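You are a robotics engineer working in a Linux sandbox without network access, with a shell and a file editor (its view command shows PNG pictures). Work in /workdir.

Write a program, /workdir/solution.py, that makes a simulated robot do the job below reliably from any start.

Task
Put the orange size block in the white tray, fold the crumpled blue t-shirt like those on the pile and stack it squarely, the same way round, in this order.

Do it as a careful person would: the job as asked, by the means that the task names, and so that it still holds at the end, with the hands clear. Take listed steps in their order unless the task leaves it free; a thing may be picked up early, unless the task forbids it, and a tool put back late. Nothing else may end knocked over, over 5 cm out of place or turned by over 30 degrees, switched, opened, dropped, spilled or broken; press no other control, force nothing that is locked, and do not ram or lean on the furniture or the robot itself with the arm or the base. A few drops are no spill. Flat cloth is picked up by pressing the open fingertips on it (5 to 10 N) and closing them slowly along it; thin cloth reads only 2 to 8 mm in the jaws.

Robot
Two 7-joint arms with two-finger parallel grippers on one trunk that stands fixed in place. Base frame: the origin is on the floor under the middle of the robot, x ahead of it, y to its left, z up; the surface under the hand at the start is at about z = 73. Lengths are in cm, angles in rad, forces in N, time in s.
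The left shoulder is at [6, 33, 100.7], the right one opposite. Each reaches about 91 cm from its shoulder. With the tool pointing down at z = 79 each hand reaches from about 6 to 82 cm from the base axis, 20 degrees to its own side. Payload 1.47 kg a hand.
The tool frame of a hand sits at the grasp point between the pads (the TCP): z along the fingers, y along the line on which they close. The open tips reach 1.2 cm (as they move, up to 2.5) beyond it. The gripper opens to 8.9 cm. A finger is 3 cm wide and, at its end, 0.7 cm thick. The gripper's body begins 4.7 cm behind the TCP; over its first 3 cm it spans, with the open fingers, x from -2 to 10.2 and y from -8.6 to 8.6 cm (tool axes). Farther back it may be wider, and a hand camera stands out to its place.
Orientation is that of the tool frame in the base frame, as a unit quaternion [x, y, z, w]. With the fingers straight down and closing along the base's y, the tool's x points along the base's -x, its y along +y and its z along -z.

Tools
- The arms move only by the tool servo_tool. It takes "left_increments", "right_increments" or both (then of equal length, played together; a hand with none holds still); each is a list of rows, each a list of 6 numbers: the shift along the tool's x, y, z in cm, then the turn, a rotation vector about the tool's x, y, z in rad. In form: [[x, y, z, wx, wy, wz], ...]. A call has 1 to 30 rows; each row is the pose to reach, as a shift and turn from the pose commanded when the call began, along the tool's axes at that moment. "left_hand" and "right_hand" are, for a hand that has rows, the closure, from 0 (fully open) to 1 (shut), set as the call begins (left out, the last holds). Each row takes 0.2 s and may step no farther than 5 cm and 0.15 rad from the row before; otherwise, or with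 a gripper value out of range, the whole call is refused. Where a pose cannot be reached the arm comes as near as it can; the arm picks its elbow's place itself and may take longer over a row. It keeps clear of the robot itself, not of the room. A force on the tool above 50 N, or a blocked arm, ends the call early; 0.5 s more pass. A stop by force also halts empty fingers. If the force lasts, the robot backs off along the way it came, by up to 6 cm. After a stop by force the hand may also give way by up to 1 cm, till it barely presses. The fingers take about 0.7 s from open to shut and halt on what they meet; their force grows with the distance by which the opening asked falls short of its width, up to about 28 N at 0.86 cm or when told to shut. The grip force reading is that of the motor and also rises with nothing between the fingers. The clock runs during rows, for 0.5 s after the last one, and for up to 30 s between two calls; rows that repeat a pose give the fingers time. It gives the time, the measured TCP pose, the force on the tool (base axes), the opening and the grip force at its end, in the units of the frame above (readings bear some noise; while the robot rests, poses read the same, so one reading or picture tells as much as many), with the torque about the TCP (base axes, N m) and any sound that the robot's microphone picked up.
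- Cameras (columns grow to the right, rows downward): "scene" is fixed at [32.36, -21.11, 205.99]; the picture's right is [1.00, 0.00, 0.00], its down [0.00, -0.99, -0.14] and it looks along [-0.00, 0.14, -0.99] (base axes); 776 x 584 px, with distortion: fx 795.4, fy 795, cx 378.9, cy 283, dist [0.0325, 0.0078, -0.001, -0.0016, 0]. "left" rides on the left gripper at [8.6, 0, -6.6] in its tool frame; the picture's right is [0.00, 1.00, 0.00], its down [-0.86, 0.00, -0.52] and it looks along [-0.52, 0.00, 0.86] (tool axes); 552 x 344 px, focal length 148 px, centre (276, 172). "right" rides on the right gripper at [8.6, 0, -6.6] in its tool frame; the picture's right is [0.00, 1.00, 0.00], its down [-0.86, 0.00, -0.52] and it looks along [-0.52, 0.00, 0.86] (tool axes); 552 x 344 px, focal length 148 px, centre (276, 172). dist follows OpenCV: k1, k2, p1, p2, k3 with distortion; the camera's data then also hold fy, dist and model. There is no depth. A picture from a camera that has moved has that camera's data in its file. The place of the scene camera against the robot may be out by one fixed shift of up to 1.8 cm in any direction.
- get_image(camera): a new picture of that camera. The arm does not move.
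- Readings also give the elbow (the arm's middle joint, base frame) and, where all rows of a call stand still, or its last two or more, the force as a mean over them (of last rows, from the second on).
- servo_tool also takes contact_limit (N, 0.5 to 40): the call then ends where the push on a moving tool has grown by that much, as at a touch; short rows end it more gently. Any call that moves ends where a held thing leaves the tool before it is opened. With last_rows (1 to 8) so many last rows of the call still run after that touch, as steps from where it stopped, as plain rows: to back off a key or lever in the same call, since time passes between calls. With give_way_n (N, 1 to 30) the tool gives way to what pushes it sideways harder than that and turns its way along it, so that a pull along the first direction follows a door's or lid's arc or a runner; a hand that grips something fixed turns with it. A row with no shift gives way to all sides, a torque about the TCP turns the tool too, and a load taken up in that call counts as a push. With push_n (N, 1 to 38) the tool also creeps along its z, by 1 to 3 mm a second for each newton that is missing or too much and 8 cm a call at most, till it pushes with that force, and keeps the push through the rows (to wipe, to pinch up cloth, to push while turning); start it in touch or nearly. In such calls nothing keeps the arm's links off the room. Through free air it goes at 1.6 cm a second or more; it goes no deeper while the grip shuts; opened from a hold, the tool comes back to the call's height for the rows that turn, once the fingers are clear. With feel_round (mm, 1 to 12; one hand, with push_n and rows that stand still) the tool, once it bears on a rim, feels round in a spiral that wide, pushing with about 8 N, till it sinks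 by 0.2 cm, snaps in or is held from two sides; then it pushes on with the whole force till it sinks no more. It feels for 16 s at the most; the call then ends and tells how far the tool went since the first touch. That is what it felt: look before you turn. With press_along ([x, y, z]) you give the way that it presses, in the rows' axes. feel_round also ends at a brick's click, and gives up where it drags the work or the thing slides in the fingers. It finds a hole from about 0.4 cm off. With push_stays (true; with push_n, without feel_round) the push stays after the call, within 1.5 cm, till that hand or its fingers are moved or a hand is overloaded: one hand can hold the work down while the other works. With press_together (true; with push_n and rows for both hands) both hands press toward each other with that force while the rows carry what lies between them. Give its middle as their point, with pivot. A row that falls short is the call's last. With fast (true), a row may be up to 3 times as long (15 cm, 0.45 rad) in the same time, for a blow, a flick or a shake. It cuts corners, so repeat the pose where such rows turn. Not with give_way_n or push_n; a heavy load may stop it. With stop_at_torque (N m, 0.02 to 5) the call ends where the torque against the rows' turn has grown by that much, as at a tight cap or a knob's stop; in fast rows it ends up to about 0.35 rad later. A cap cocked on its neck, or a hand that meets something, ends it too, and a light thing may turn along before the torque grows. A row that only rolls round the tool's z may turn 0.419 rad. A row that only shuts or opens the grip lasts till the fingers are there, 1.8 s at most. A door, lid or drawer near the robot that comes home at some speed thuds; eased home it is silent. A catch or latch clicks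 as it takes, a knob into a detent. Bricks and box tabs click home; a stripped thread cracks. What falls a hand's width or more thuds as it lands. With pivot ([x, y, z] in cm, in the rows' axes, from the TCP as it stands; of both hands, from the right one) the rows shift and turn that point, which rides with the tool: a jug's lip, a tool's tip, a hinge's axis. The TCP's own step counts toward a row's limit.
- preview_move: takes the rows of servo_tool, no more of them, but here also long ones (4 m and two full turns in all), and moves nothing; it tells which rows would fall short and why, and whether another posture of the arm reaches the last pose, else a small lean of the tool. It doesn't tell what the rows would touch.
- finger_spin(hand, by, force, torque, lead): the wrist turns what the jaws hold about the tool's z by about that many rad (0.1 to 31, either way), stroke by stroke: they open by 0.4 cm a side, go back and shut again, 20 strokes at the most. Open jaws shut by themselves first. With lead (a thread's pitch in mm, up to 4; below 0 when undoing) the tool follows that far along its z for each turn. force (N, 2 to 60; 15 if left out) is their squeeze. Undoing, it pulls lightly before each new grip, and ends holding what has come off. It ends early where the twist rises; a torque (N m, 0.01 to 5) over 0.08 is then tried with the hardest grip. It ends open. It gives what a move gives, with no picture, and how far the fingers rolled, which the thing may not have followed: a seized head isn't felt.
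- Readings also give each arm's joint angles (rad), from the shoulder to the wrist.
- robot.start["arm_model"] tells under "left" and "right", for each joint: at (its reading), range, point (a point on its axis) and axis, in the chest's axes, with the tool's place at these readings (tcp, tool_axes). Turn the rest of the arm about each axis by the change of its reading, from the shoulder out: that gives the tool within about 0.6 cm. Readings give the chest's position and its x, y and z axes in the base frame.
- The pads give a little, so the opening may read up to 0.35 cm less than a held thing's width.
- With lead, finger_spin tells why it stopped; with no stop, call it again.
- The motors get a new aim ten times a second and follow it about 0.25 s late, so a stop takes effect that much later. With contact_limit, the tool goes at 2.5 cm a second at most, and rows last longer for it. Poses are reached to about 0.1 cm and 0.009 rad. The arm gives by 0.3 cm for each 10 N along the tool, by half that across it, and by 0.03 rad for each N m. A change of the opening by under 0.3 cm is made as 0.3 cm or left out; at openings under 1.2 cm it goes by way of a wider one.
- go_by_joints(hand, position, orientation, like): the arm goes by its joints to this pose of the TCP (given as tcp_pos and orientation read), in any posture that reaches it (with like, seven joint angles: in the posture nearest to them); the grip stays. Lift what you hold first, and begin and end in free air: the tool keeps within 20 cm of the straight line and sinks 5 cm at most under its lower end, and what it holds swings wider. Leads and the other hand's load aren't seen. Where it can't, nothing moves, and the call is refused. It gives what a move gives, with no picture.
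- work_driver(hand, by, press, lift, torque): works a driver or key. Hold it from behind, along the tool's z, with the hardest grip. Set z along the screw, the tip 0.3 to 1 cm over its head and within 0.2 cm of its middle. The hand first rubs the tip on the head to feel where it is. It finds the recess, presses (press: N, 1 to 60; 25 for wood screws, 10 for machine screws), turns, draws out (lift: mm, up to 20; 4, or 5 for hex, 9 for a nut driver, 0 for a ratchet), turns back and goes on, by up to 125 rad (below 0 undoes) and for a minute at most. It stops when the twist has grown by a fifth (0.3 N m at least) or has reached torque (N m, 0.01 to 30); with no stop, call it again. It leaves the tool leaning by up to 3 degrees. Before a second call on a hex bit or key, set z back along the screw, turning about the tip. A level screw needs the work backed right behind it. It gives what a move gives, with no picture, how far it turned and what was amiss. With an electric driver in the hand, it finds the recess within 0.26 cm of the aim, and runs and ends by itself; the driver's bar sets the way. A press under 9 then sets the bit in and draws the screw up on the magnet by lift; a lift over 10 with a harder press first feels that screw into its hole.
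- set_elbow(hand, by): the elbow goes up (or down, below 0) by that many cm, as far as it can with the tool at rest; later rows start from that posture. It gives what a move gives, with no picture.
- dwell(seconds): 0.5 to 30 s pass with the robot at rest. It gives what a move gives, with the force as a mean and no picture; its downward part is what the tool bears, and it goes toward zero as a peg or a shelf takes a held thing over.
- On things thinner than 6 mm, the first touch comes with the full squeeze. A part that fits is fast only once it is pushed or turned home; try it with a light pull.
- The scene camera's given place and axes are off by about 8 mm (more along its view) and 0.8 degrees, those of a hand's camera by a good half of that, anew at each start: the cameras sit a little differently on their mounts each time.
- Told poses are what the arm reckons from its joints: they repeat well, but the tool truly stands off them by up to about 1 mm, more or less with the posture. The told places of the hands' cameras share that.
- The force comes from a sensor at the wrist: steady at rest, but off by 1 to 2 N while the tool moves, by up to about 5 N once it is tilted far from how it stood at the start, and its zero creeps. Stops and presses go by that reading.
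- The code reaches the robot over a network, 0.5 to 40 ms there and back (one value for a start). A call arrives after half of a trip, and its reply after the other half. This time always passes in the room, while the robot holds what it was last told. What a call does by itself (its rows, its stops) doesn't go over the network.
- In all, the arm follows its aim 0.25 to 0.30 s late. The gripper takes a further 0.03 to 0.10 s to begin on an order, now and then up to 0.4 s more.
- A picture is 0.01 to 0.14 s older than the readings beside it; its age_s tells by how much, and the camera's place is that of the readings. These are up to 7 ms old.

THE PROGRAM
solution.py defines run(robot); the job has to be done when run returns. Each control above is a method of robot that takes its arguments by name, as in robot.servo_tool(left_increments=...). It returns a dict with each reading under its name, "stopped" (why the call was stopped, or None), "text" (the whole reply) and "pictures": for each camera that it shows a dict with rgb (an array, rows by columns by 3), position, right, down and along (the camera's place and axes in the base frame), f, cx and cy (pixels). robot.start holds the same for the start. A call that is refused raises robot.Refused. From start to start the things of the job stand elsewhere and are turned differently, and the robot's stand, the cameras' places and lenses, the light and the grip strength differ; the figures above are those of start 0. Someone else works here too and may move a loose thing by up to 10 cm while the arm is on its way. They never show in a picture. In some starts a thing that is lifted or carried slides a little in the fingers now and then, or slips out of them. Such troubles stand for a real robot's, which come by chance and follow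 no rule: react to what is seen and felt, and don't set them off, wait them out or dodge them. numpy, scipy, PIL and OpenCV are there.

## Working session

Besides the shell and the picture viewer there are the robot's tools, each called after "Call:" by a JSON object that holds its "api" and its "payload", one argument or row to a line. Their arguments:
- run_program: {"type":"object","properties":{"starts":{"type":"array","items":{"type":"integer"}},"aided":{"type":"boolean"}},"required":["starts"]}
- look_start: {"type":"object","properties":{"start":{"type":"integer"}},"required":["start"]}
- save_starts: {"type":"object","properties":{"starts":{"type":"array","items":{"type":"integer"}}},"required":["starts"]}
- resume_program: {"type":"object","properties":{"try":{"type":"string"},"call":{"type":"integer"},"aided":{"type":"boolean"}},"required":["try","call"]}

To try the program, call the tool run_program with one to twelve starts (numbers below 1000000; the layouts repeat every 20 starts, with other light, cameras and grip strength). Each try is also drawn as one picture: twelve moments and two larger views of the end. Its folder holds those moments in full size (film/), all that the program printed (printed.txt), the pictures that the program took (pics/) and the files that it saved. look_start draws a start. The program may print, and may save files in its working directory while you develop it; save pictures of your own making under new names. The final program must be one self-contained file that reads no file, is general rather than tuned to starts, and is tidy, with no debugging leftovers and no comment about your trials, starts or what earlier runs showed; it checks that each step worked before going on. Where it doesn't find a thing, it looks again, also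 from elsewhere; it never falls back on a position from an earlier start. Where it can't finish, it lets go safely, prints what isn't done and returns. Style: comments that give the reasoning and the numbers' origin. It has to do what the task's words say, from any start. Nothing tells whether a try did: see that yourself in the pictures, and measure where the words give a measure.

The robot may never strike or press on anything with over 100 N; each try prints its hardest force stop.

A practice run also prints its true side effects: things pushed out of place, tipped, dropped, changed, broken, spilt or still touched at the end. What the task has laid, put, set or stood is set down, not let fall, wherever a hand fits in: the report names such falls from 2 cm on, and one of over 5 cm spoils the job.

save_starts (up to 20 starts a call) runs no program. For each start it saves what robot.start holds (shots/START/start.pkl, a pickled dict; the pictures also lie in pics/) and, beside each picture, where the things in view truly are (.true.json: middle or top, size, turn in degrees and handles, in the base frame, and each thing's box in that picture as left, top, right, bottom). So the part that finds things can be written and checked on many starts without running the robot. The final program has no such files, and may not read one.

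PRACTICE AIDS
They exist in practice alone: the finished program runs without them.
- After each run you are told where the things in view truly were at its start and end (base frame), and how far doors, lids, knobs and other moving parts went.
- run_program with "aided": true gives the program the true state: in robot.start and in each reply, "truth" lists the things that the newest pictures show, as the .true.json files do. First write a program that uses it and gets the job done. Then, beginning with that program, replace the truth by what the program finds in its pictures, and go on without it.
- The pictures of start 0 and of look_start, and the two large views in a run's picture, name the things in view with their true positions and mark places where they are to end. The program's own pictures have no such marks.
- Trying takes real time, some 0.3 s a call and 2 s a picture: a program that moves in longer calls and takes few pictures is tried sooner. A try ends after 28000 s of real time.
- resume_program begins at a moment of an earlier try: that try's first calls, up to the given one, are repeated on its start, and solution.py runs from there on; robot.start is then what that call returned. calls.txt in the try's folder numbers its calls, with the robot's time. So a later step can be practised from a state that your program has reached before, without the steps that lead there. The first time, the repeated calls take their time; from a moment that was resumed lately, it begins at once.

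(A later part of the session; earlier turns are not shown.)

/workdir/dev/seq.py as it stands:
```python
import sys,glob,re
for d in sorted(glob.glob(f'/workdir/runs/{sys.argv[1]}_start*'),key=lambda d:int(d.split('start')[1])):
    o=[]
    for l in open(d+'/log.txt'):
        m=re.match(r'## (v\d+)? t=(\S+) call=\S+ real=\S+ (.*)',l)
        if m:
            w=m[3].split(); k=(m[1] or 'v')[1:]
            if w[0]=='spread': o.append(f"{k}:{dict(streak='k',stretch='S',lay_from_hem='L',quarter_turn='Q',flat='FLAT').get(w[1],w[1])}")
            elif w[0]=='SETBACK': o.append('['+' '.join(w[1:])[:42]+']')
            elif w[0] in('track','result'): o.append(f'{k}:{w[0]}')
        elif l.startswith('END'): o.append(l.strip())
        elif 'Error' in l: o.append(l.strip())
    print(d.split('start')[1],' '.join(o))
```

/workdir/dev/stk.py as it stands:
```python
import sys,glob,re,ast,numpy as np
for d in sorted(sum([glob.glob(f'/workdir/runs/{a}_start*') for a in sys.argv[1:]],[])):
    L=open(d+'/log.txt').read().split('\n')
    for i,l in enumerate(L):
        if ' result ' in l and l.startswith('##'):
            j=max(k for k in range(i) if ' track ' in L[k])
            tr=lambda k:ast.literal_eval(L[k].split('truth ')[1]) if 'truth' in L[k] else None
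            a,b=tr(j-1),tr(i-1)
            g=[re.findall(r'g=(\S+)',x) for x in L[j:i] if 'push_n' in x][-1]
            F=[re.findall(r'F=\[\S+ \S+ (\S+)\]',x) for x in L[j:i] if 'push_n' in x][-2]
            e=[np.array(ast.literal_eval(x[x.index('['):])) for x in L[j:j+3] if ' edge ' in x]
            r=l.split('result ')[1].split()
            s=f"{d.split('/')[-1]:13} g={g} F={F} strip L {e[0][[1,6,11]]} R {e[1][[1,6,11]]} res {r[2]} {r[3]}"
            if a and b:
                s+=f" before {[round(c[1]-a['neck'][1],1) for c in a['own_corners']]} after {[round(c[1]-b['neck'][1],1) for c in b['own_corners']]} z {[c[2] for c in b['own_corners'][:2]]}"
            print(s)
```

Call:
{"api": "run_program", "payload": {
  "starts": [38,39,31,35,36,21,24,26,27,28,32,33],
  "aided": true
}}

```text
start 38: the program ran to its end; ended at 237 s after 102 calls; force stops 0; side effects: none; picture: runs/036_start38/film.png
truly, at the start (base frame, cm): orange size block middle [35.8, 10.2, 78.6], turned -86.0 degrees; team tee tray top [60.3, 10.2, 73.4], turned -90.0 degrees; blue t-shirt middle [47.5, -31.4, 76.2], its own corners (two of the hem, then the upper outer ends) [[48.5, -27.1, 73.1], [50.4, -32.0, 73.2], [48.7, -42.7, 73.1], [42.1, -27.6, 73.1]], the middle of its top edge [47.3, -34.9, 77.3], 19% lying open; folded blue t-shirt middle [40.4, 10.7, 76.1], turned -89.0 degrees; folded blue t-shirt middle [40.3, 9.9, 74.0], turned -91.0 degrees; white tray middle [60.3, 10.2, 74.1], turned -90.0 degrees
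truly, at the end (base frame, cm): orange size block middle [61.3, 9.6, 74.8], turned -92.0 degrees; team tee tray top [60.5, 10.2, 73.4], turned -90.0 degrees; blue t-shirt middle [37.7, 10.8, 78.7], its own corners (two of the hem, then the upper outer ends) [[42.6, 14.2, 78.6], [40.9, 4.5, 79.1], [44.1, 8.9, 77.2], [42.9, 12.9, 77.6]], the middle of its top edge [50.7, 11.3, 77.3], 29% lying open; folded blue t-shirt middle [40.4, 10.7, 76.1], turned -89.0 degrees; folded blue t-shirt middle [40.3, 9.9, 74.0], turned -91.0 degrees; white tray middle [60.5, 10.2, 74.1], turned -90.0 degrees

start 39: the program ran to its end; ended at 392 s after 178 calls; force stops 0; side effects: none; picture: runs/036_start39/film.png
truly, at the start (base frame, cm): orange size block middle [35.8, 10.2, 78.6], turned -86.0 degrees; team tee tray top [60.3, 10.2, 73.4], turned -90.0 degrees; blue t-shirt middle [47.7, -33.7, 76.2], its own corners (two of the hem, then the upper outer ends) [[56.2, -32.3, 73.2], [48.5, -34.2, 73.1], [42.9, -23.9, 73.1], [53.4, -41.1, 73.1]], the middle of its top edge [38.7, -31.0, 73.2], 20% lying open; folded blue t-shirt middle [40.4, 10.7, 76.1], turned -89.0 degrees; folded blue t-shirt middle [40.3, 9.9, 74.0], turned -91.0 degrees; white tray middle [60.3, 10.2, 74.1], turned -90.0 degrees
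truly, at the end (base frame, cm): orange size block middle [61.0, 10.0, 74.8], turned -88.0 degrees; team tee tray top [60.3, 10.2, 73.4], turned -90.0 degrees; blue t-shirt middle [46.6, -29.1, 73.7], its own corners (two of the hem, then the upper outer ends) [[25.9, -44.1, 74.8], [28.5, -16.9, 73.1], [59.0, -21.4, 74.9], [60.9, -46.2, 74.3]], the middle of its top edge [65.4, -26.1, 73.2], 76% lying open; folded blue t-shirt middle [40.4, 10.7, 76.1], turned -89.0 degrees; folded blue t-shirt middle [40.3, 9.9, 74.0], turned -91.0 degrees; white tray middle [60.3, 10.2, 74.1], turned -90.0 degrees
Not done: the shirt is not neatly stacked: the shirt would not lie flat

start 31: the program ran to its end; ended at 293 s after 125 calls; force stops 0; side effects: none; picture: runs/036_start31/film.png
truly, at the start (base frame, cm): orange size block middle [35.4, 9.0, 78.6], turned -89.0 degrees; team tee tray top [60.3, 10.2, 73.4], turned -90.0 degrees; blue t-shirt middle [48.1, -34.2, 76.2], its own corners (two of the hem, then the upper outer ends) [[47.1, -38.5, 73.1], [45.2, -33.6, 73.2], [46.9, -22.9, 73.1], [53.5, -38.0, 73.1]], the middle of its top edge [48.3, -30.7, 77.3], 20% lying open; folded blue t-shirt middle [40.0, 9.2, 76.1], turned -92.0 degrees; folded blue t-shirt middle [39.9, 8.1, 74.0], turned -95.0 degrees; white tray middle [60.3, 10.2, 74.1], turned -90.0 degrees; notepad middle [42.3, -72.8, 77.1], turned -95.0 degrees; folded green shorts middle [42.5, -77.4, 75.4], turned -89.0 degrees
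truly, at the end (base frame, cm): orange size block middle [60.7, 10.3, 74.8], turned -92.0 degrees; team tee tray top [60.3, 10.2, 73.4], turned -90.0 degrees; blue t-shirt middle [37.1, 8.7, 78.5], its own corners (two of the hem, then the upper outer ends) [[43.4, 9.9, 77.4], [41.9, -2.6, 77.6], [43.7, 8.4, 77.4], [42.7, 6.2, 77.4]], the middle of its top edge [49.7, 9.2, 77.3], 30% lying open; folded blue t-shirt middle [40.0, 9.2, 76.1], turned -92.0 degrees; folded blue t-shirt middle [39.9, 8.1, 74.0], turned -95.0 degrees; white tray middle [60.3, 10.2, 74.1], turned -90.0 degrees
Not done: the shirt is not neatly stacked: the shirt does not lie squarely on the pile

start 35: the program ran to its end; ended at 441 s after 174 calls; force stops 0; side effects: none; picture: runs/036_start35/film.png
truly, at the start (base frame, cm): orange size block middle [35.8, 10.2, 78.6], turned -86.0 degrees; team tee tray top [60.3, 10.2, 73.4], turned -90.0 degrees; blue t-shirt middle [48.0, -34.2, 76.2], its own corners (two of the hem, then the upper outer ends) [[47.1, -38.5, 73.1], [45.2, -33.6, 73.2], [46.8, -22.9, 73.1], [53.5, -38.0, 73.1]], the middle of its top edge [48.3, -30.7, 77.3], 20% lying open; folded blue t-shirt middle [40.4, 10.7, 76.1], turned -89.0 degrees; white tray middle [60.3, 10.2, 74.1], turned -90.0 degrees; folded blue t-shirt middle [40.3, 9.9, 74.0], turned -91.0 degrees
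truly, at the end (base frame, cm): orange size block middle [60.3, 10.9, 74.8], turned -92.0 degrees; team tee tray top [60.3, 10.2, 73.4], turned -90.0 degrees; blue t-shirt middle [37.9, 10.4, 78.7], its own corners (two of the hem, then the upper outer ends) [[44.4, 12.4, 77.5], [38.9, 3.6, 79.0], [42.4, 7.1, 78.2], [44.6, 11.6, 77.6]], the middle of its top edge [50.5, 11.0, 77.3], 28% lying open; folded blue t-shirt middle [40.4, 10.7, 76.1], turned -89.0 degrees; folded blue t-shirt middle [40.3, 9.9, 74.0], turned -91.0 degrees; white tray middle [60.3, 10.2, 74.1], turned -90.0 degrees

start 36: the program ran to its end; ended at 217 s after 90 calls; force stops 0; side effects: none; picture: runs/036_start36/film.png
truly, at the start (base frame, cm): orange size block middle [35.8, 10.2, 78.6], turned -86.0 degrees; team tee tray top [60.3, 10.2, 73.4], turned -90.0 degrees; blue t-shirt middle [47.9, -31.9, 76.2], its own corners (two of the hem, then the upper outer ends) [[39.4, -33.4, 73.2], [47.1, -31.5, 73.1], [52.7, -41.7, 73.1], [42.2, -24.5, 73.1]], the middle of its top edge [56.9, -34.6, 73.2], 21% lying open; folded blue t-shirt middle [40.4, 10.7, 76.1], turned -89.0 degrees; folded blue t-shirt middle [40.3, 9.9, 74.0], turned -91.0 degrees; white tray middle [60.3, 10.2, 74.1], turned -90.0 degrees; notepad middle [42.3, -72.8, 77.1], turned -95.0 degrees
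truly, at the end (base frame, cm): orange size block middle [60.2, 10.5, 74.8], turned -88.0 degrees; team tee tray top [60.3, 10.2, 73.4], turned -90.0 degrees; blue t-shirt middle [38.1, 10.5, 78.7], its own corners (two of the hem, then the upper outer ends) [[45.2, 14.6, 77.8], [41.9, 5.9, 77.9], [43.1, 7.6, 77.3], [45.0, 10.3, 78.5]], the middle of its top edge [50.6, 11.4, 77.4], 29% lying open; folded blue t-shirt middle [40.4, 10.7, 76.1], turned -89.0 degrees; folded blue t-shirt middle [40.3, 9.9, 74.0], turned -91.0 degrees; white tray middle [60.3, 10.2, 74.1], turned -90.0 degrees

start 21: the program ran to its end; ended at 234 s after 101 calls; force stops 0; side effects: none; picture: runs/036_start21/film.png
truly, at the start (base frame, cm): orange size block middle [34.5, 7.4, 78.6], turned -88.0 degrees; team tee tray top [60.3, 10.2, 73.4], turned -90.0 degrees; blue t-shirt middle [47.5, -31.4, 76.2], its own corners (two of the hem, then the upper outer ends) [[48.5, -27.1, 73.1], [50.4, -32.0, 73.2], [48.7, -42.7, 73.1], [42.1, -27.6, 73.1]], the middle of its top edge [47.3, -34.9, 77.3], 19% lying open; folded blue t-shirt middle [39.1, 7.7, 76.1], turned -91.0 degrees; folded blue t-shirt middle [39.0, 6.7, 74.0], turned -94.0 degrees; green shorts middle [81.9, -21.3, 76.5], its own corners (two of the hem, then the upper outer ends) [[77.1, -20.0, 73.1], [77.7, -31.9, 73.1], [88.7, -32.9, 73.5], [90.9, -18.1, 73.2]], the middle of its top edge [84.1, -28.8, 73.1], 17% lying open; white tray middle [60.3, 10.2, 74.1], turned -90.0 degrees
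truly, at the end (base frame, cm): orange size block middle [60.3, 10.2, 74.8], turned -88.0 degrees; team tee tray top [60.3, 10.2, 73.4], turned -90.0 degrees; blue t-shirt middle [36.6, 8.3, 78.5], its own corners (two of the hem, then the upper outer ends) [[43.5, 14.7, 77.7], [40.6, 6.3, 77.9], [42.3, 4.8, 77.9], [42.5, 8.9, 77.2]], the middle of its top edge [49.8, 6.8, 77.3], 28% lying open; folded blue t-shirt middle [39.1, 7.7, 76.1], turned -91.0 degrees; folded blue t-shirt middle [39.0, 6.7, 74.0], turned -94.0 degrees; white tray middle [60.3, 10.2, 74.1], turned -90.0 degrees
Not done: the shirt is not neatly stacked: the shirt does not lie squarely on the pile

start 24: the program ran to its end; ended at 242 s after 106 calls; force stops 0; side effects: none; picture: runs/036_start24/film.png
truly, at the start (base frame, cm): orange size block middle [35.4, 9.0, 78.6], turned -88.0 degrees; team tee tray top [60.3, 10.2, 73.4], turned -90.0 degrees; blue t-shirt middle [47.5, -31.4, 76.2], its own corners (two of the hem, then the upper outer ends) [[48.5, -27.1, 73.1], [50.4, -32.0, 73.2], [48.7, -42.7, 73.1], [42.1, -27.6, 73.1]], the middle of its top edge [47.3, -34.9, 77.3], 19% lying open; folded blue t-shirt middle [40.0, 9.3, 76.1], turned -91.0 degrees; folded blue t-shirt middle [39.9, 8.4, 74.0], turned -93.0 degrees; white tray middle [60.3, 10.2, 74.1], turned -90.0 degrees
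truly, at the end (base frame, cm): orange size block middle [59.3, 11.9, 74.8], turned -88.0 degrees; team tee tray top [60.1, 10.2, 73.4], turned -90.0 degrees; blue t-shirt middle [37.0, 9.4, 78.6], its own corners (two of the hem, then the upper outer ends) [[42.9, 10.3, 77.3], [41.8, 2.6, 78.8], [43.9, 8.3, 77.2], [43.0, 10.2, 77.5]], the middle of its top edge [50.0, 10.7, 77.5], 28% lying open; folded blue t-shirt middle [40.0, 9.3, 76.1], turned -91.0 degrees; folded blue t-shirt middle [39.9, 8.4, 74.0], turned -93.0 degrees; white tray middle [60.1, 10.2, 74.1], turned -90.0 degrees
Not done: the shirt is not neatly stacked: the shirt does not lie squarely on the pile

start 26: the program ran to its end; ended at 404 s after 160 calls; force stops 0; side effects: none; picture: runs/036_start26/film.png
truly, at the start (base frame, cm): orange size block middle [34.6, 7.4, 78.6], turned -85.0 degrees; team tee tray top [60.3, 10.2, 73.4], turned -90.0 degrees; blue t-shirt middle [47.7, -33.7, 76.2], its own corners (two of the hem, then the upper outer ends) [[56.2, -32.3, 73.2], [48.5, -34.2, 73.1], [42.9, -23.9, 73.1], [53.4, -41.1, 73.1]], the middle of its top edge [38.7, -31.0, 73.2], 20% lying open; folded blue t-shirt middle [39.2, 8.0, 76.1], turned -88.0 degrees; folded blue t-shirt middle [39.2, 7.2, 74.0], turned -91.0 degrees; white tray middle [60.3, 10.2, 74.1], turned -90.0 degrees
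truly, at the end (base frame, cm): orange size block middle [60.0, 10.6, 74.8], turned -92.0 degrees; team tee tray top [60.3, 10.2, 73.4], turned -90.0 degrees; blue t-shirt middle [36.7, 8.1, 79.0], its own corners (two of the hem, then the upper outer ends) [[44.7, 11.8, 77.6], [39.9, 7.3, 78.4], [44.5, 6.2, 77.5], [41.3, 6.6, 77.9]], the middle of its top edge [49.1, 9.8, 77.3], 24% lying open; folded blue t-shirt middle [39.2, 8.0, 76.1], turned -88.0 degrees; folded blue t-shirt middle [39.2, 7.2, 74.0], turned -91.0 degrees; white tray middle [60.3, 10.2, 74.1], turned -90.0 degrees
Not done: the shirt is not neatly stacked: the shirt does not lie squarely on the pile

start 27: the program ran to its end; ended at 409 s after 163 calls; force stops 0; side effects: none; picture: runs/036_start27/film.png
truly, at the start (base frame, cm): orange size block middle [35.6, 9.5, 78.6], turned -90.0 degrees; team tee tray top [60.3, 10.2, 73.4], turned -90.0 degrees; blue t-shirt middle [47.5, -31.4, 76.2], its own corners (two of the hem, then the upper outer ends) [[48.5, -27.1, 73.1], [50.4, -32.0, 73.2], [48.7, -42.7, 73.1], [42.1, -27.6, 73.1]], the middle of its top edge [47.3, -34.9, 77.3], 19% lying open; folded blue t-shirt middle [40.2, 9.7, 76.1], turned -92.0 degrees; folded blue t-shirt middle [40.1, 8.6, 74.0], turned -95.0 degrees; white tray middle [60.3, 10.2, 74.1], turned -90.0 degrees
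truly, at the end (base frame, cm): orange size block middle [60.6, 9.9, 74.8], turned -92.0 degrees; team tee tray top [60.3, 10.2, 73.4], turned -90.0 degrees; blue t-shirt middle [37.9, 9.8, 78.9], its own corners (two of the hem, then the upper outer ends) [[42.0, 11.0, 78.0], [42.7, 4.2, 79.2], [42.3, 8.2, 77.6], [44.8, 10.5, 77.8]], the middle of its top edge [50.8, 9.5, 77.4], 29% lying open; folded blue t-shirt middle [40.2, 9.7, 76.1], turned -92.0 degrees; folded blue t-shirt middle [40.1, 8.6, 74.0], turned -95.0 degrees; white tray middle [60.3, 10.2, 74.1], turned -90.0 degrees
Not done: the shirt is not neatly stacked: the shirt does not lie squarely on the pile

start 28: the program ran to its end; ended at 266 s after 110 calls; force stops 0; side effects: none; picture: runs/036_start28/film.png
truly, at the start (base frame, cm): orange size block middle [35.9, 5.5, 78.6], turned -83.0 degrees; team tee tray top [60.3, 10.2, 73.4], turned -90.0 degrees; blue t-shirt middle [48.1, -34.2, 76.2], its own corners (two of the hem, then the upper outer ends) [[47.1, -38.5, 73.1], [45.2, -33.6, 73.2], [46.9, -22.9, 73.1], [53.5, -38.0, 73.1]], the middle of its top edge [48.3, -30.7, 77.3], 20% lying open; folded blue t-shirt middle [40.5, 6.3, 76.1], turned -85.0 degrees; folded blue t-shirt middle [40.7, 5.7, 74.0], turned -88.0 degrees; white tray middle [60.3, 10.2, 74.1], turned -90.0 degrees
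truly, at the end (base frame, cm): orange size block middle [60.2, 10.2, 74.8], turned -92.0 degrees; team tee tray top [60.3, 10.2, 73.4], turned -90.0 degrees; blue t-shirt middle [37.6, 6.5, 78.6], its own corners (two of the hem, then the upper outer ends) [[43.6, 13.0, 78.1], [43.4, 0.8, 78.6], [44.6, 4.2, 79.0], [44.1, 4.2, 77.3]], the middle of its top edge [50.2, 8.3, 77.4], 28% lying open; folded blue t-shirt middle [40.5, 6.3, 76.1], turned -85.0 degrees; folded blue t-shirt middle [40.7, 5.7, 74.0], turned -88.0 degrees; white tray middle [60.3, 10.2, 74.1], turned -90.0 degrees

start 32: the program ran to its end; ended at 208 s after 88 calls; force stops 0; side effects: none; picture: runs/036_start32/film.png
truly, at the start (base frame, cm): orange size block middle [35.4, 9.1, 78.6], turned -89.0 degrees; team tee tray top [60.3, 10.2, 73.4], turned -90.0 degrees; blue t-shirt middle [47.9, -31.9, 76.2], its own corners (two of the hem, then the upper outer ends) [[39.4, -33.4, 73.2], [47.1, -31.5, 73.1], [52.7, -41.7, 73.1], [42.2, -24.5, 73.1]], the middle of its top edge [56.9, -34.7, 73.2], 21% lying open; folded blue t-shirt middle [40.1, 9.4, 76.1], turned -92.0 degrees; folded blue t-shirt middle [39.9, 8.3, 74.0], turned -94.0 degrees; white tray middle [60.3, 10.2, 74.1], turned -90.0 degrees
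truly, at the end (base frame, cm): orange size block middle [60.0, 10.4, 74.8], turned -88.0 degrees; team tee tray top [60.3, 10.2, 73.4], turned -90.0 degrees; blue t-shirt middle [38.0, 9.5, 78.9], its own corners (two of the hem, then the upper outer ends) [[44.5, 14.9, 77.5], [44.6, 3.3, 78.0], [42.6, 7.6, 77.7], [44.4, 8.9, 77.4]], the middle of its top edge [50.0, 8.6, 77.5], 28% lying open; folded blue t-shirt middle [40.1, 9.4, 76.1], turned -92.0 degrees; folded blue t-shirt middle [39.9, 8.3, 74.0], turned -94.0 degrees; white tray middle [60.3, 10.2, 74.1], turned -90.0 degrees

start 33: the program ran to its end; ended at 216 s after 91 calls; force stops 0; side effects: none; picture: runs/036_start33/film.png
truly, at the start (base frame, cm): orange size block middle [35.3, 3.2, 78.6], turned -84.0 degrees; team tee tray top [60.3, 10.2, 73.4], turned -90.0 degrees; blue t-shirt middle [47.9, -31.9, 76.2], its own corners (two of the hem, then the upper outer ends) [[39.4, -33.4, 73.2], [47.1, -31.5, 73.1], [52.7, -41.7, 73.1], [42.2, -24.5, 73.1]], the middle of its top edge [56.9, -34.7, 73.2], 21% lying open; folded blue t-shirt middle [39.9, 3.9, 76.1], turned -86.0 degrees; folded blue t-shirt middle [40.1, 3.2, 74.0], turned -89.0 degrees; white tray middle [60.3, 10.2, 74.1], turned -90.0 degrees
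truly, at the end (base frame, cm): orange size block middle [60.8, 10.2, 74.8], turned -92.0 degrees; team tee tray top [60.3, 10.2, 73.4], turned -90.0 degrees; blue t-shirt middle [37.2, 3.1, 79.0], its own corners (two of the hem, then the upper outer ends) [[44.1, 5.8, 77.7], [43.9, -0.8, 78.4], [41.3, -2.0, 79.6], [40.7, 2.8, 78.2]], the middle of its top edge [48.0, 4.4, 77.3], 25% lying open; folded blue t-shirt middle [39.9, 3.9, 76.1], turned -86.0 degrees; folded blue t-shirt middle [40.1, 3.2, 74.0], turned -89.0 degrees; white tray middle [60.3, 10.2, 74.1], turned -90.0 degrees
Not done: the shirt is not neatly stacked: the shirt does not lie squarely on the pile
```

```bash
cd /workdir; python3 dev/seq.py 036; python3 dev/stk.py 036; for s in 21 24 26 27 28 31 32 33 35 36 38; do echo == $s; grep -E " edge | result | stack gaps" runs/036_start$s/log.txt | sed 's/.*real=[0-9]* //'; done
```

```text
21 01:k 02:k 03:S 04:S 05:L 06:FLAT 07:track 08:track 10:track 11:result [the shirt does not lie squarely on the pil] END t=234 real=2057
24 01:k 02:k 03:S 04:S 05:L 06:FLAT 07:track 08:track 10:track 11:result [the shirt does not lie squarely on the pil] END t=242 real=2121
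26 01:k 02:k 03:S 04:S 05:S 06:S 07:L 08:S 09:Q 10:L 11:S 12:L 13:FLAT 14:track 15:track 17:track 18:result [the shirt does not lie squarely on the pil] END t=404 real=3465
27 01:k 02:k 03:S 04:S 05:S 06:k 07:S 08:S 09:Q 10:L 11:S 12:L 13:FLAT 14:track 15:track 17:track 18:result [the shirt does not lie squarely on the pil] END t=409 real=3593
28 01:k 02:k 03:S 04:S 05:Q 06:L 07:FLAT 08:track 09:track 11:track 12:result END t=266 real=2706
31 01:k 02:k 03:S 04:S 05:Q 06:L 07:S 08:L 09:FLAT 10:track 11:track 13:track 14:result [the shirt does not lie squarely on the pil] END t=293 real=2812
32 01:k 02:S 03:S 04:L 05:FLAT 06:track 07:track 09:track 10:result END t=208 real=1924
33 01:k 02:S 03:S 04:L 05:FLAT 06:track 07:track 09:track 10:result [the shirt does not lie squarely on the pil] END t=216 real=1925
35 01:k 02:k 03:S 04:S 05:S 06:S 07:S 08:k 09:S 10:S 11:Q 12:L 13:S 14:L 15:FLAT 16:track 17:track 19:track 20:result END t=441 real=3778
36 01:k 02:S 03:S 04:L 05:FLAT 06:track 07:track 09:track 10:result END t=217 real=1971
38 01:k 02:k 03:S 04:S 05:L 06:FLAT 07:track 08:track 10:track 11:result END t=237 real=2225
39 01:k 02:k 03:S 04:S 05:S [the left hand cannot reach there] 06:S [the left hand cannot reach there] 07:k 08:S 09:S 10:S [the left hand cannot reach there] 11:S [the left hand cannot reach there] 12:k 13:k 14:S 15:L [stopped in row 19 (left hand): the arm was] 16:k 17:k 18:k 19:S 20:L 21:S [the shirt would not lie flat] END t=392 real=3372
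036_start21   g=['0.69', '0.6'] F=['6.6', '7.6'] strip L [8.5 8.5 9.6] R [6.  6.5 6.5] res -9.54 8.53 before [4.9, 2.1, -4.9, -1.4] after [7.9, -0.5, -2.0, 2.1] z [77.7, 77.9]
036_start24   g=['0.77', '0.68'] F=['5.7', '5.2'] strip L [8.8 8.9 8.8] R [6.7 7.  7. ] res -9.03 9.42 before [0.9, -1.2, -2.9, -1.7] after [-0.4, -8.1, -2.4, -0.5] z [77.3, 78.8]
036_start26   g=['0.75', '0.81'] F=['4.9', '5.9'] strip L [7.2 7.6 8.3] R [6.1 6.9 7.5] res -8.94 8.66 before [3.2, 0.4, -5.2, -3.8] after [2.0, -2.5, -3.6, -3.2] z [77.6, 78.4]
036_start27   g=['0.65', '0.72'] F=['5.0', '7.8'] strip L [7.7 7.4 6.8] R [8.5 9.2 9.5] res -9.09 9.49 before [1.2, -2.5, -2.4, -1.0] after [1.5, -5.3, -1.3, 1.0] z [78.0, 79.2]
036_start28   g=['0.75', '0.73'] F=['7.0', '6.6'] strip L [7.7 7.9 8.3] R [7.1 7.9 7.9] res -10.40 9.14 before [3.5, -2.4, -6.4, -4.7] after [4.7, -7.5, -4.1, -4.1] z [78.1, 78.6]
036_start31   g=['0.76', '0.69'] F=['5.9', '6.8'] strip L [8.9 8.8 8.1] R [7.2 7.8 7.9] res -8.98 11.31 before [1.4, -1.9, -1.3, -2.8] after [0.7, -11.8, -0.8, -3.0] z [77.4, 77.6]
036_start32   g=['0.68', '0.68'] F=['7.2', '6.8'] strip L [8.3 8.4 8.5] R [7.  7.6 8.2] res -10.02 9.51 before [3.9, 0.3, -3.9, -2.2] after [6.3, -5.3, -1.0, 0.3] z [77.5, 78.0]
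036_start33   g=['0.68', '0.61'] F=['6.7', '7.8'] strip L [8.3 8.6 8.1] R [10.7  8.7  8.4] res -8.90 9.70 before [1.2, -1.5, -10.4, -5.2] after [1.4, -5.2, -6.4, -1.6] z [77.7, 78.4]
036_start35   g=['0.64', '0.67'] F=['7.1', '7.0'] strip L [8.1 8.7 8.8] R [7.8 7.8 7.7] res -8.68 9.46 before [1.8, -5.1, -2.1, -1.6] after [1.4, -7.4, -3.9, 0.6] z [77.5, 79.0]
036_start36   g=['0.65', '0.76'] F=['5.6', '6.5'] strip L [8.6 8.5 7.9] R [8.1 7.8 8.2] res -9.69 10.14 before [1.7, -0.5, -3.8, -0.2] after [3.2, -5.5, -3.8, -1.1] z [77.8, 77.9]
036_start38   g=['0.8', '0.69'] F=['7.1', '6.9'] strip L [8.4 8.4 8.2] R [7.1 7.5 7.6] res -9.22 9.26 before [3.0, -0.7, -2.8, 1.8] after [2.9, -6.8, -2.4, 1.6] z [78.6, 79.1]
== 21
edge -1 [7.9, 8.4, 8.3, 8.0, 7.9, 7.9, 7.8, 8.0, 8.0, 7.9, 8.0, 8.1]
edge -1 [8.1, 8.5, 8.5, 8.4, 8.4, 8.5, 8.5, 8.8, 9.1, 9.3, 9.5, 9.6]
edge 1 [6.2, 6.0, 6.3, 6.3, 6.4, 6.5, 6.5, 6.5, 6.4, 6.4, 6.5, 6.5]
stack gaps 0.69 0.60
stack gaps 0.69 0.60
stack gaps 0.69 0.60
result 0.46 25.88 -9.54 8.53 [11.4, -0.0]
== 24
edge -1 [7.3, 7.5, 7.3, 7.1, 6.9, 6.9, 7.0, 7.0, 6.9, 6.9, 6.8, 6.8]
edge -1 [8.8, 8.8, 9.0, 9.0, 8.9, 8.9, 8.9, 9.0, 8.9, 8.9, 8.8, 8.8]
edge 1 [6.9, 6.7, 6.9, 6.8, 6.9, 6.9, 7.0, 7.0, 7.1, 7.1, 7.0, 7.0]
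stack gaps 0.77 0.68
stack gaps 0.77 0.68
stack gaps 0.77 0.68
result 0.69 26.34 -9.03 9.42 [12.0, -0.7]
== 26
edge -1 [8.0, 8.3, 8.4, 8.4, 8.3, 8.4, 8.4, 8.3, 8.3, 8.2, 8.2, 8.1]
edge -1 [7.2, 7.2, 7.4, 7.6, 7.5, 7.5, 7.6, 7.8, 8.0, 8.1, 8.3, 8.3]
edge 1 [6.4, 6.1, 6.7, 6.9, 6.5, 6.6, 6.9, 6.9, 7.3, 7.3, 7.4, 7.5]
stack gaps 0.75 0.81
stack gaps 0.75 0.81
stack gaps 0.75 0.81
result 0.39 25.65 -8.94 8.66 [11.6, -0.5]
== 27
edge -1 [7.1, 7.5, 7.5, 7.4, 7.3, 7.2, 6.9, 6.7, 6.6, 6.5, 6.5, 6.4]
edge -1 [7.4, 7.7, 7.7, 7.6, 7.6, 7.5, 7.4, 7.2, 7.1, 7.0, 6.9, 6.8]
edge 1 [8.6, 8.5, 8.6, 8.8, 8.9, 9.1, 9.2, 9.3, 9.5, 9.6, 9.7, 9.5]
stack gaps 0.65 0.72
stack gaps 0.65 0.72
stack gaps 0.65 0.72
result 0.34 25.53 -9.09 9.49 [11.2, -0.3]
== 28
edge -1 [8.2, 8.4, 8.4, 8.4, 8.1, 7.9, 7.8, 7.8, 7.8, 7.8, 7.8, 7.8]
edge -1 [7.5, 7.7, 7.7, 7.7, 7.7, 7.7, 7.9, 8.1, 8.2, 8.3, 8.3, 8.3]
edge 1 [7.0, 7.1, 7.3, 7.6, 7.6, 7.9, 7.9, 7.9, 8.1, 8.2, 8.2, 7.9]
stack gaps 0.75 0.73
stack gaps 0.75 0.73
stack gaps 0.75 0.73
result 0.23 25.17 -10.40 9.14 [10.9, -0.3]
== 31
edge -1 [7.4, 7.8, 7.8, 7.7, 7.4, 7.5, 7.5, 7.4, 7.3, 7.2, 7.1, 7.0]
edge -1 [8.4, 8.9, 9.0, 9.0, 8.9, 8.8, 8.8, 8.7, 8.6, 8.3, 8.2, 8.1]
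edge 1 [7.5, 7.2, 7.5, 7.5, 7.6, 7.7, 7.8, 7.9, 8.0, 8.0, 7.9, 7.9]
stack gaps 0.76 0.69
stack gaps 0.76 0.69
stack gaps 0.76 0.69
result 0.99 25.90 -8.98 11.31 [11.5, -0.2]
== 32
edge -1 [7.9, 8.3, 8.0, 8.1, 7.8, 7.7, 7.6, 7.6, 7.3, 7.1, 7.1, 7.0]
edge -1 [8.3, 8.3, 8.5, 8.6, 8.5, 8.5, 8.4, 8.4, 8.5, 8.4, 8.4, 8.5]
edge 1 [7.0, 7.0, 7.3, 7.4, 7.7, 7.8, 7.6, 7.7, 7.8, 8.1, 8.2, 8.2]
stack gaps 0.68 0.68
stack gaps 0.68 0.68
stack gaps 0.68 0.68
result 0.66 24.09 -10.02 9.51 [11.7, -0.2]
== 33
edge -1 [7.6, 7.8, 8.1, 8.1, 8.1, 8.1, 8.1, 8.1, 8.1, 8.1, 7.8, 7.8]
edge -1 [8.1, 8.3, 8.6, 8.6, 8.6, 8.6, 8.6, 8.6, 8.3, 8.3, 8.1, 8.1]
edge 1 [8.7, 10.7, 10.7, 9.2, 8.6, 8.7, 8.7, 8.7, 8.7, 8.7, 8.4, 8.4]
stack gaps 0.68 0.61
stack gaps 0.68 0.61
stack gaps 0.68 0.61
result 1.17 25.83 -8.90 9.70 [12.9, 0.0]
== 35
edge -1 [6.6, 7.0, 7.0, 7.0, 6.9, 6.9, 6.8, 6.8, 6.8, 7.0, 6.9, 6.9]
edge -1 [7.8, 8.1, 8.4, 8.6, 8.6, 8.5, 8.7, 8.7, 8.7, 8.6, 8.6, 8.8]
edge 1 [8.0, 7.8, 7.9, 7.9, 7.9, 7.7, 7.8, 7.8, 7.6, 7.6, 7.7, 7.7]
stack gaps 0.64 0.67
stack gaps 0.64 0.67
stack gaps 0.64 0.67
result 0.59 24.88 -8.68 9.46 [11.3, -0.1]
== 36
edge -1 [7.0, 7.2, 7.2, 7.6, 7.5, 7.4, 7.4, 7.3, 7.2, 7.1, 7.0, 6.7]
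edge -1 [8.2, 8.6, 8.8, 8.7, 8.7, 8.6, 8.5, 8.4, 8.4, 8.3, 8.2, 7.9]
edge 1 [8.2, 8.1, 8.2, 8.0, 8.1, 7.9, 7.8, 7.9, 7.9, 8.0, 8.1, 8.2]
stack gaps 0.65 0.76
stack gaps 0.65 0.76
stack gaps 0.65 0.76
result 0.70 24.32 -9.69 10.14 [11.6, -0.3]
== 38
edge -1 [7.0, 7.4, 7.7, 7.6, 7.5, 7.4, 7.3, 7.3, 7.4, 7.3, 7.3, 7.4]
edge -1 [8.0, 8.4, 8.4, 8.6, 8.5, 8.4, 8.4, 8.5, 8.4, 8.3, 8.3, 8.2]
edge 1 [7.0, 7.1, 7.1, 7.2, 7.3, 7.4, 7.5, 7.5, 7.5, 7.5, 7.5, 7.6]
stack gaps 0.80 0.69
stack gaps 0.80 0.69
stack gaps 0.80 0.69
result 1.14 25.25 -9.22 9.26 [11.7, -0.6]
```

```bash
cd /workdir; python3 dev/zoom.py 4 1.1 036/21:11 036/24:11 036/26:18 036/27:18 036/28:12 036/31:14 036/32:10 036/33:10 036/35:20 036/36:10 036/38:11 035/22:16; cp dev/a.png dev/b.png;  python3 dev/zoom.py 4 1.1 036/21:10 036/24:10 036/26:17 036/27:17 036/28:11 036/31:13 036/32:9 036/33:9 036/35:19 036/36:9 036/38:10 035/22:15; ls runs/036_start24 runs/036_start24/film
```

```text
runs/036_start24:
calls.txt
film
film.png
log.txt
pics
printed.txt
raw_v00.png
raw_v01.png
raw_v02.png
raw_v03.png
raw_v04.png
raw_v05.png
raw_v06.png
raw_v07.png
raw_v08.png
raw_v09.png
raw_v10.png
raw_v11.png
solution.py
v00.png
v01.png
v02.png
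v03.png
v04.png
v05.png
v06.png
v07.png
v08.png
v09.png
v10.png
v11.png

runs/036_start24/film:
00_0s.png
01_18s.png
02_31s.png
03_52s.png
04_68s.png
05_90s.png
06_107s.png
07_132s.png
08_152s.png
09_186s.png
10_209s.png
11_242s.png
```

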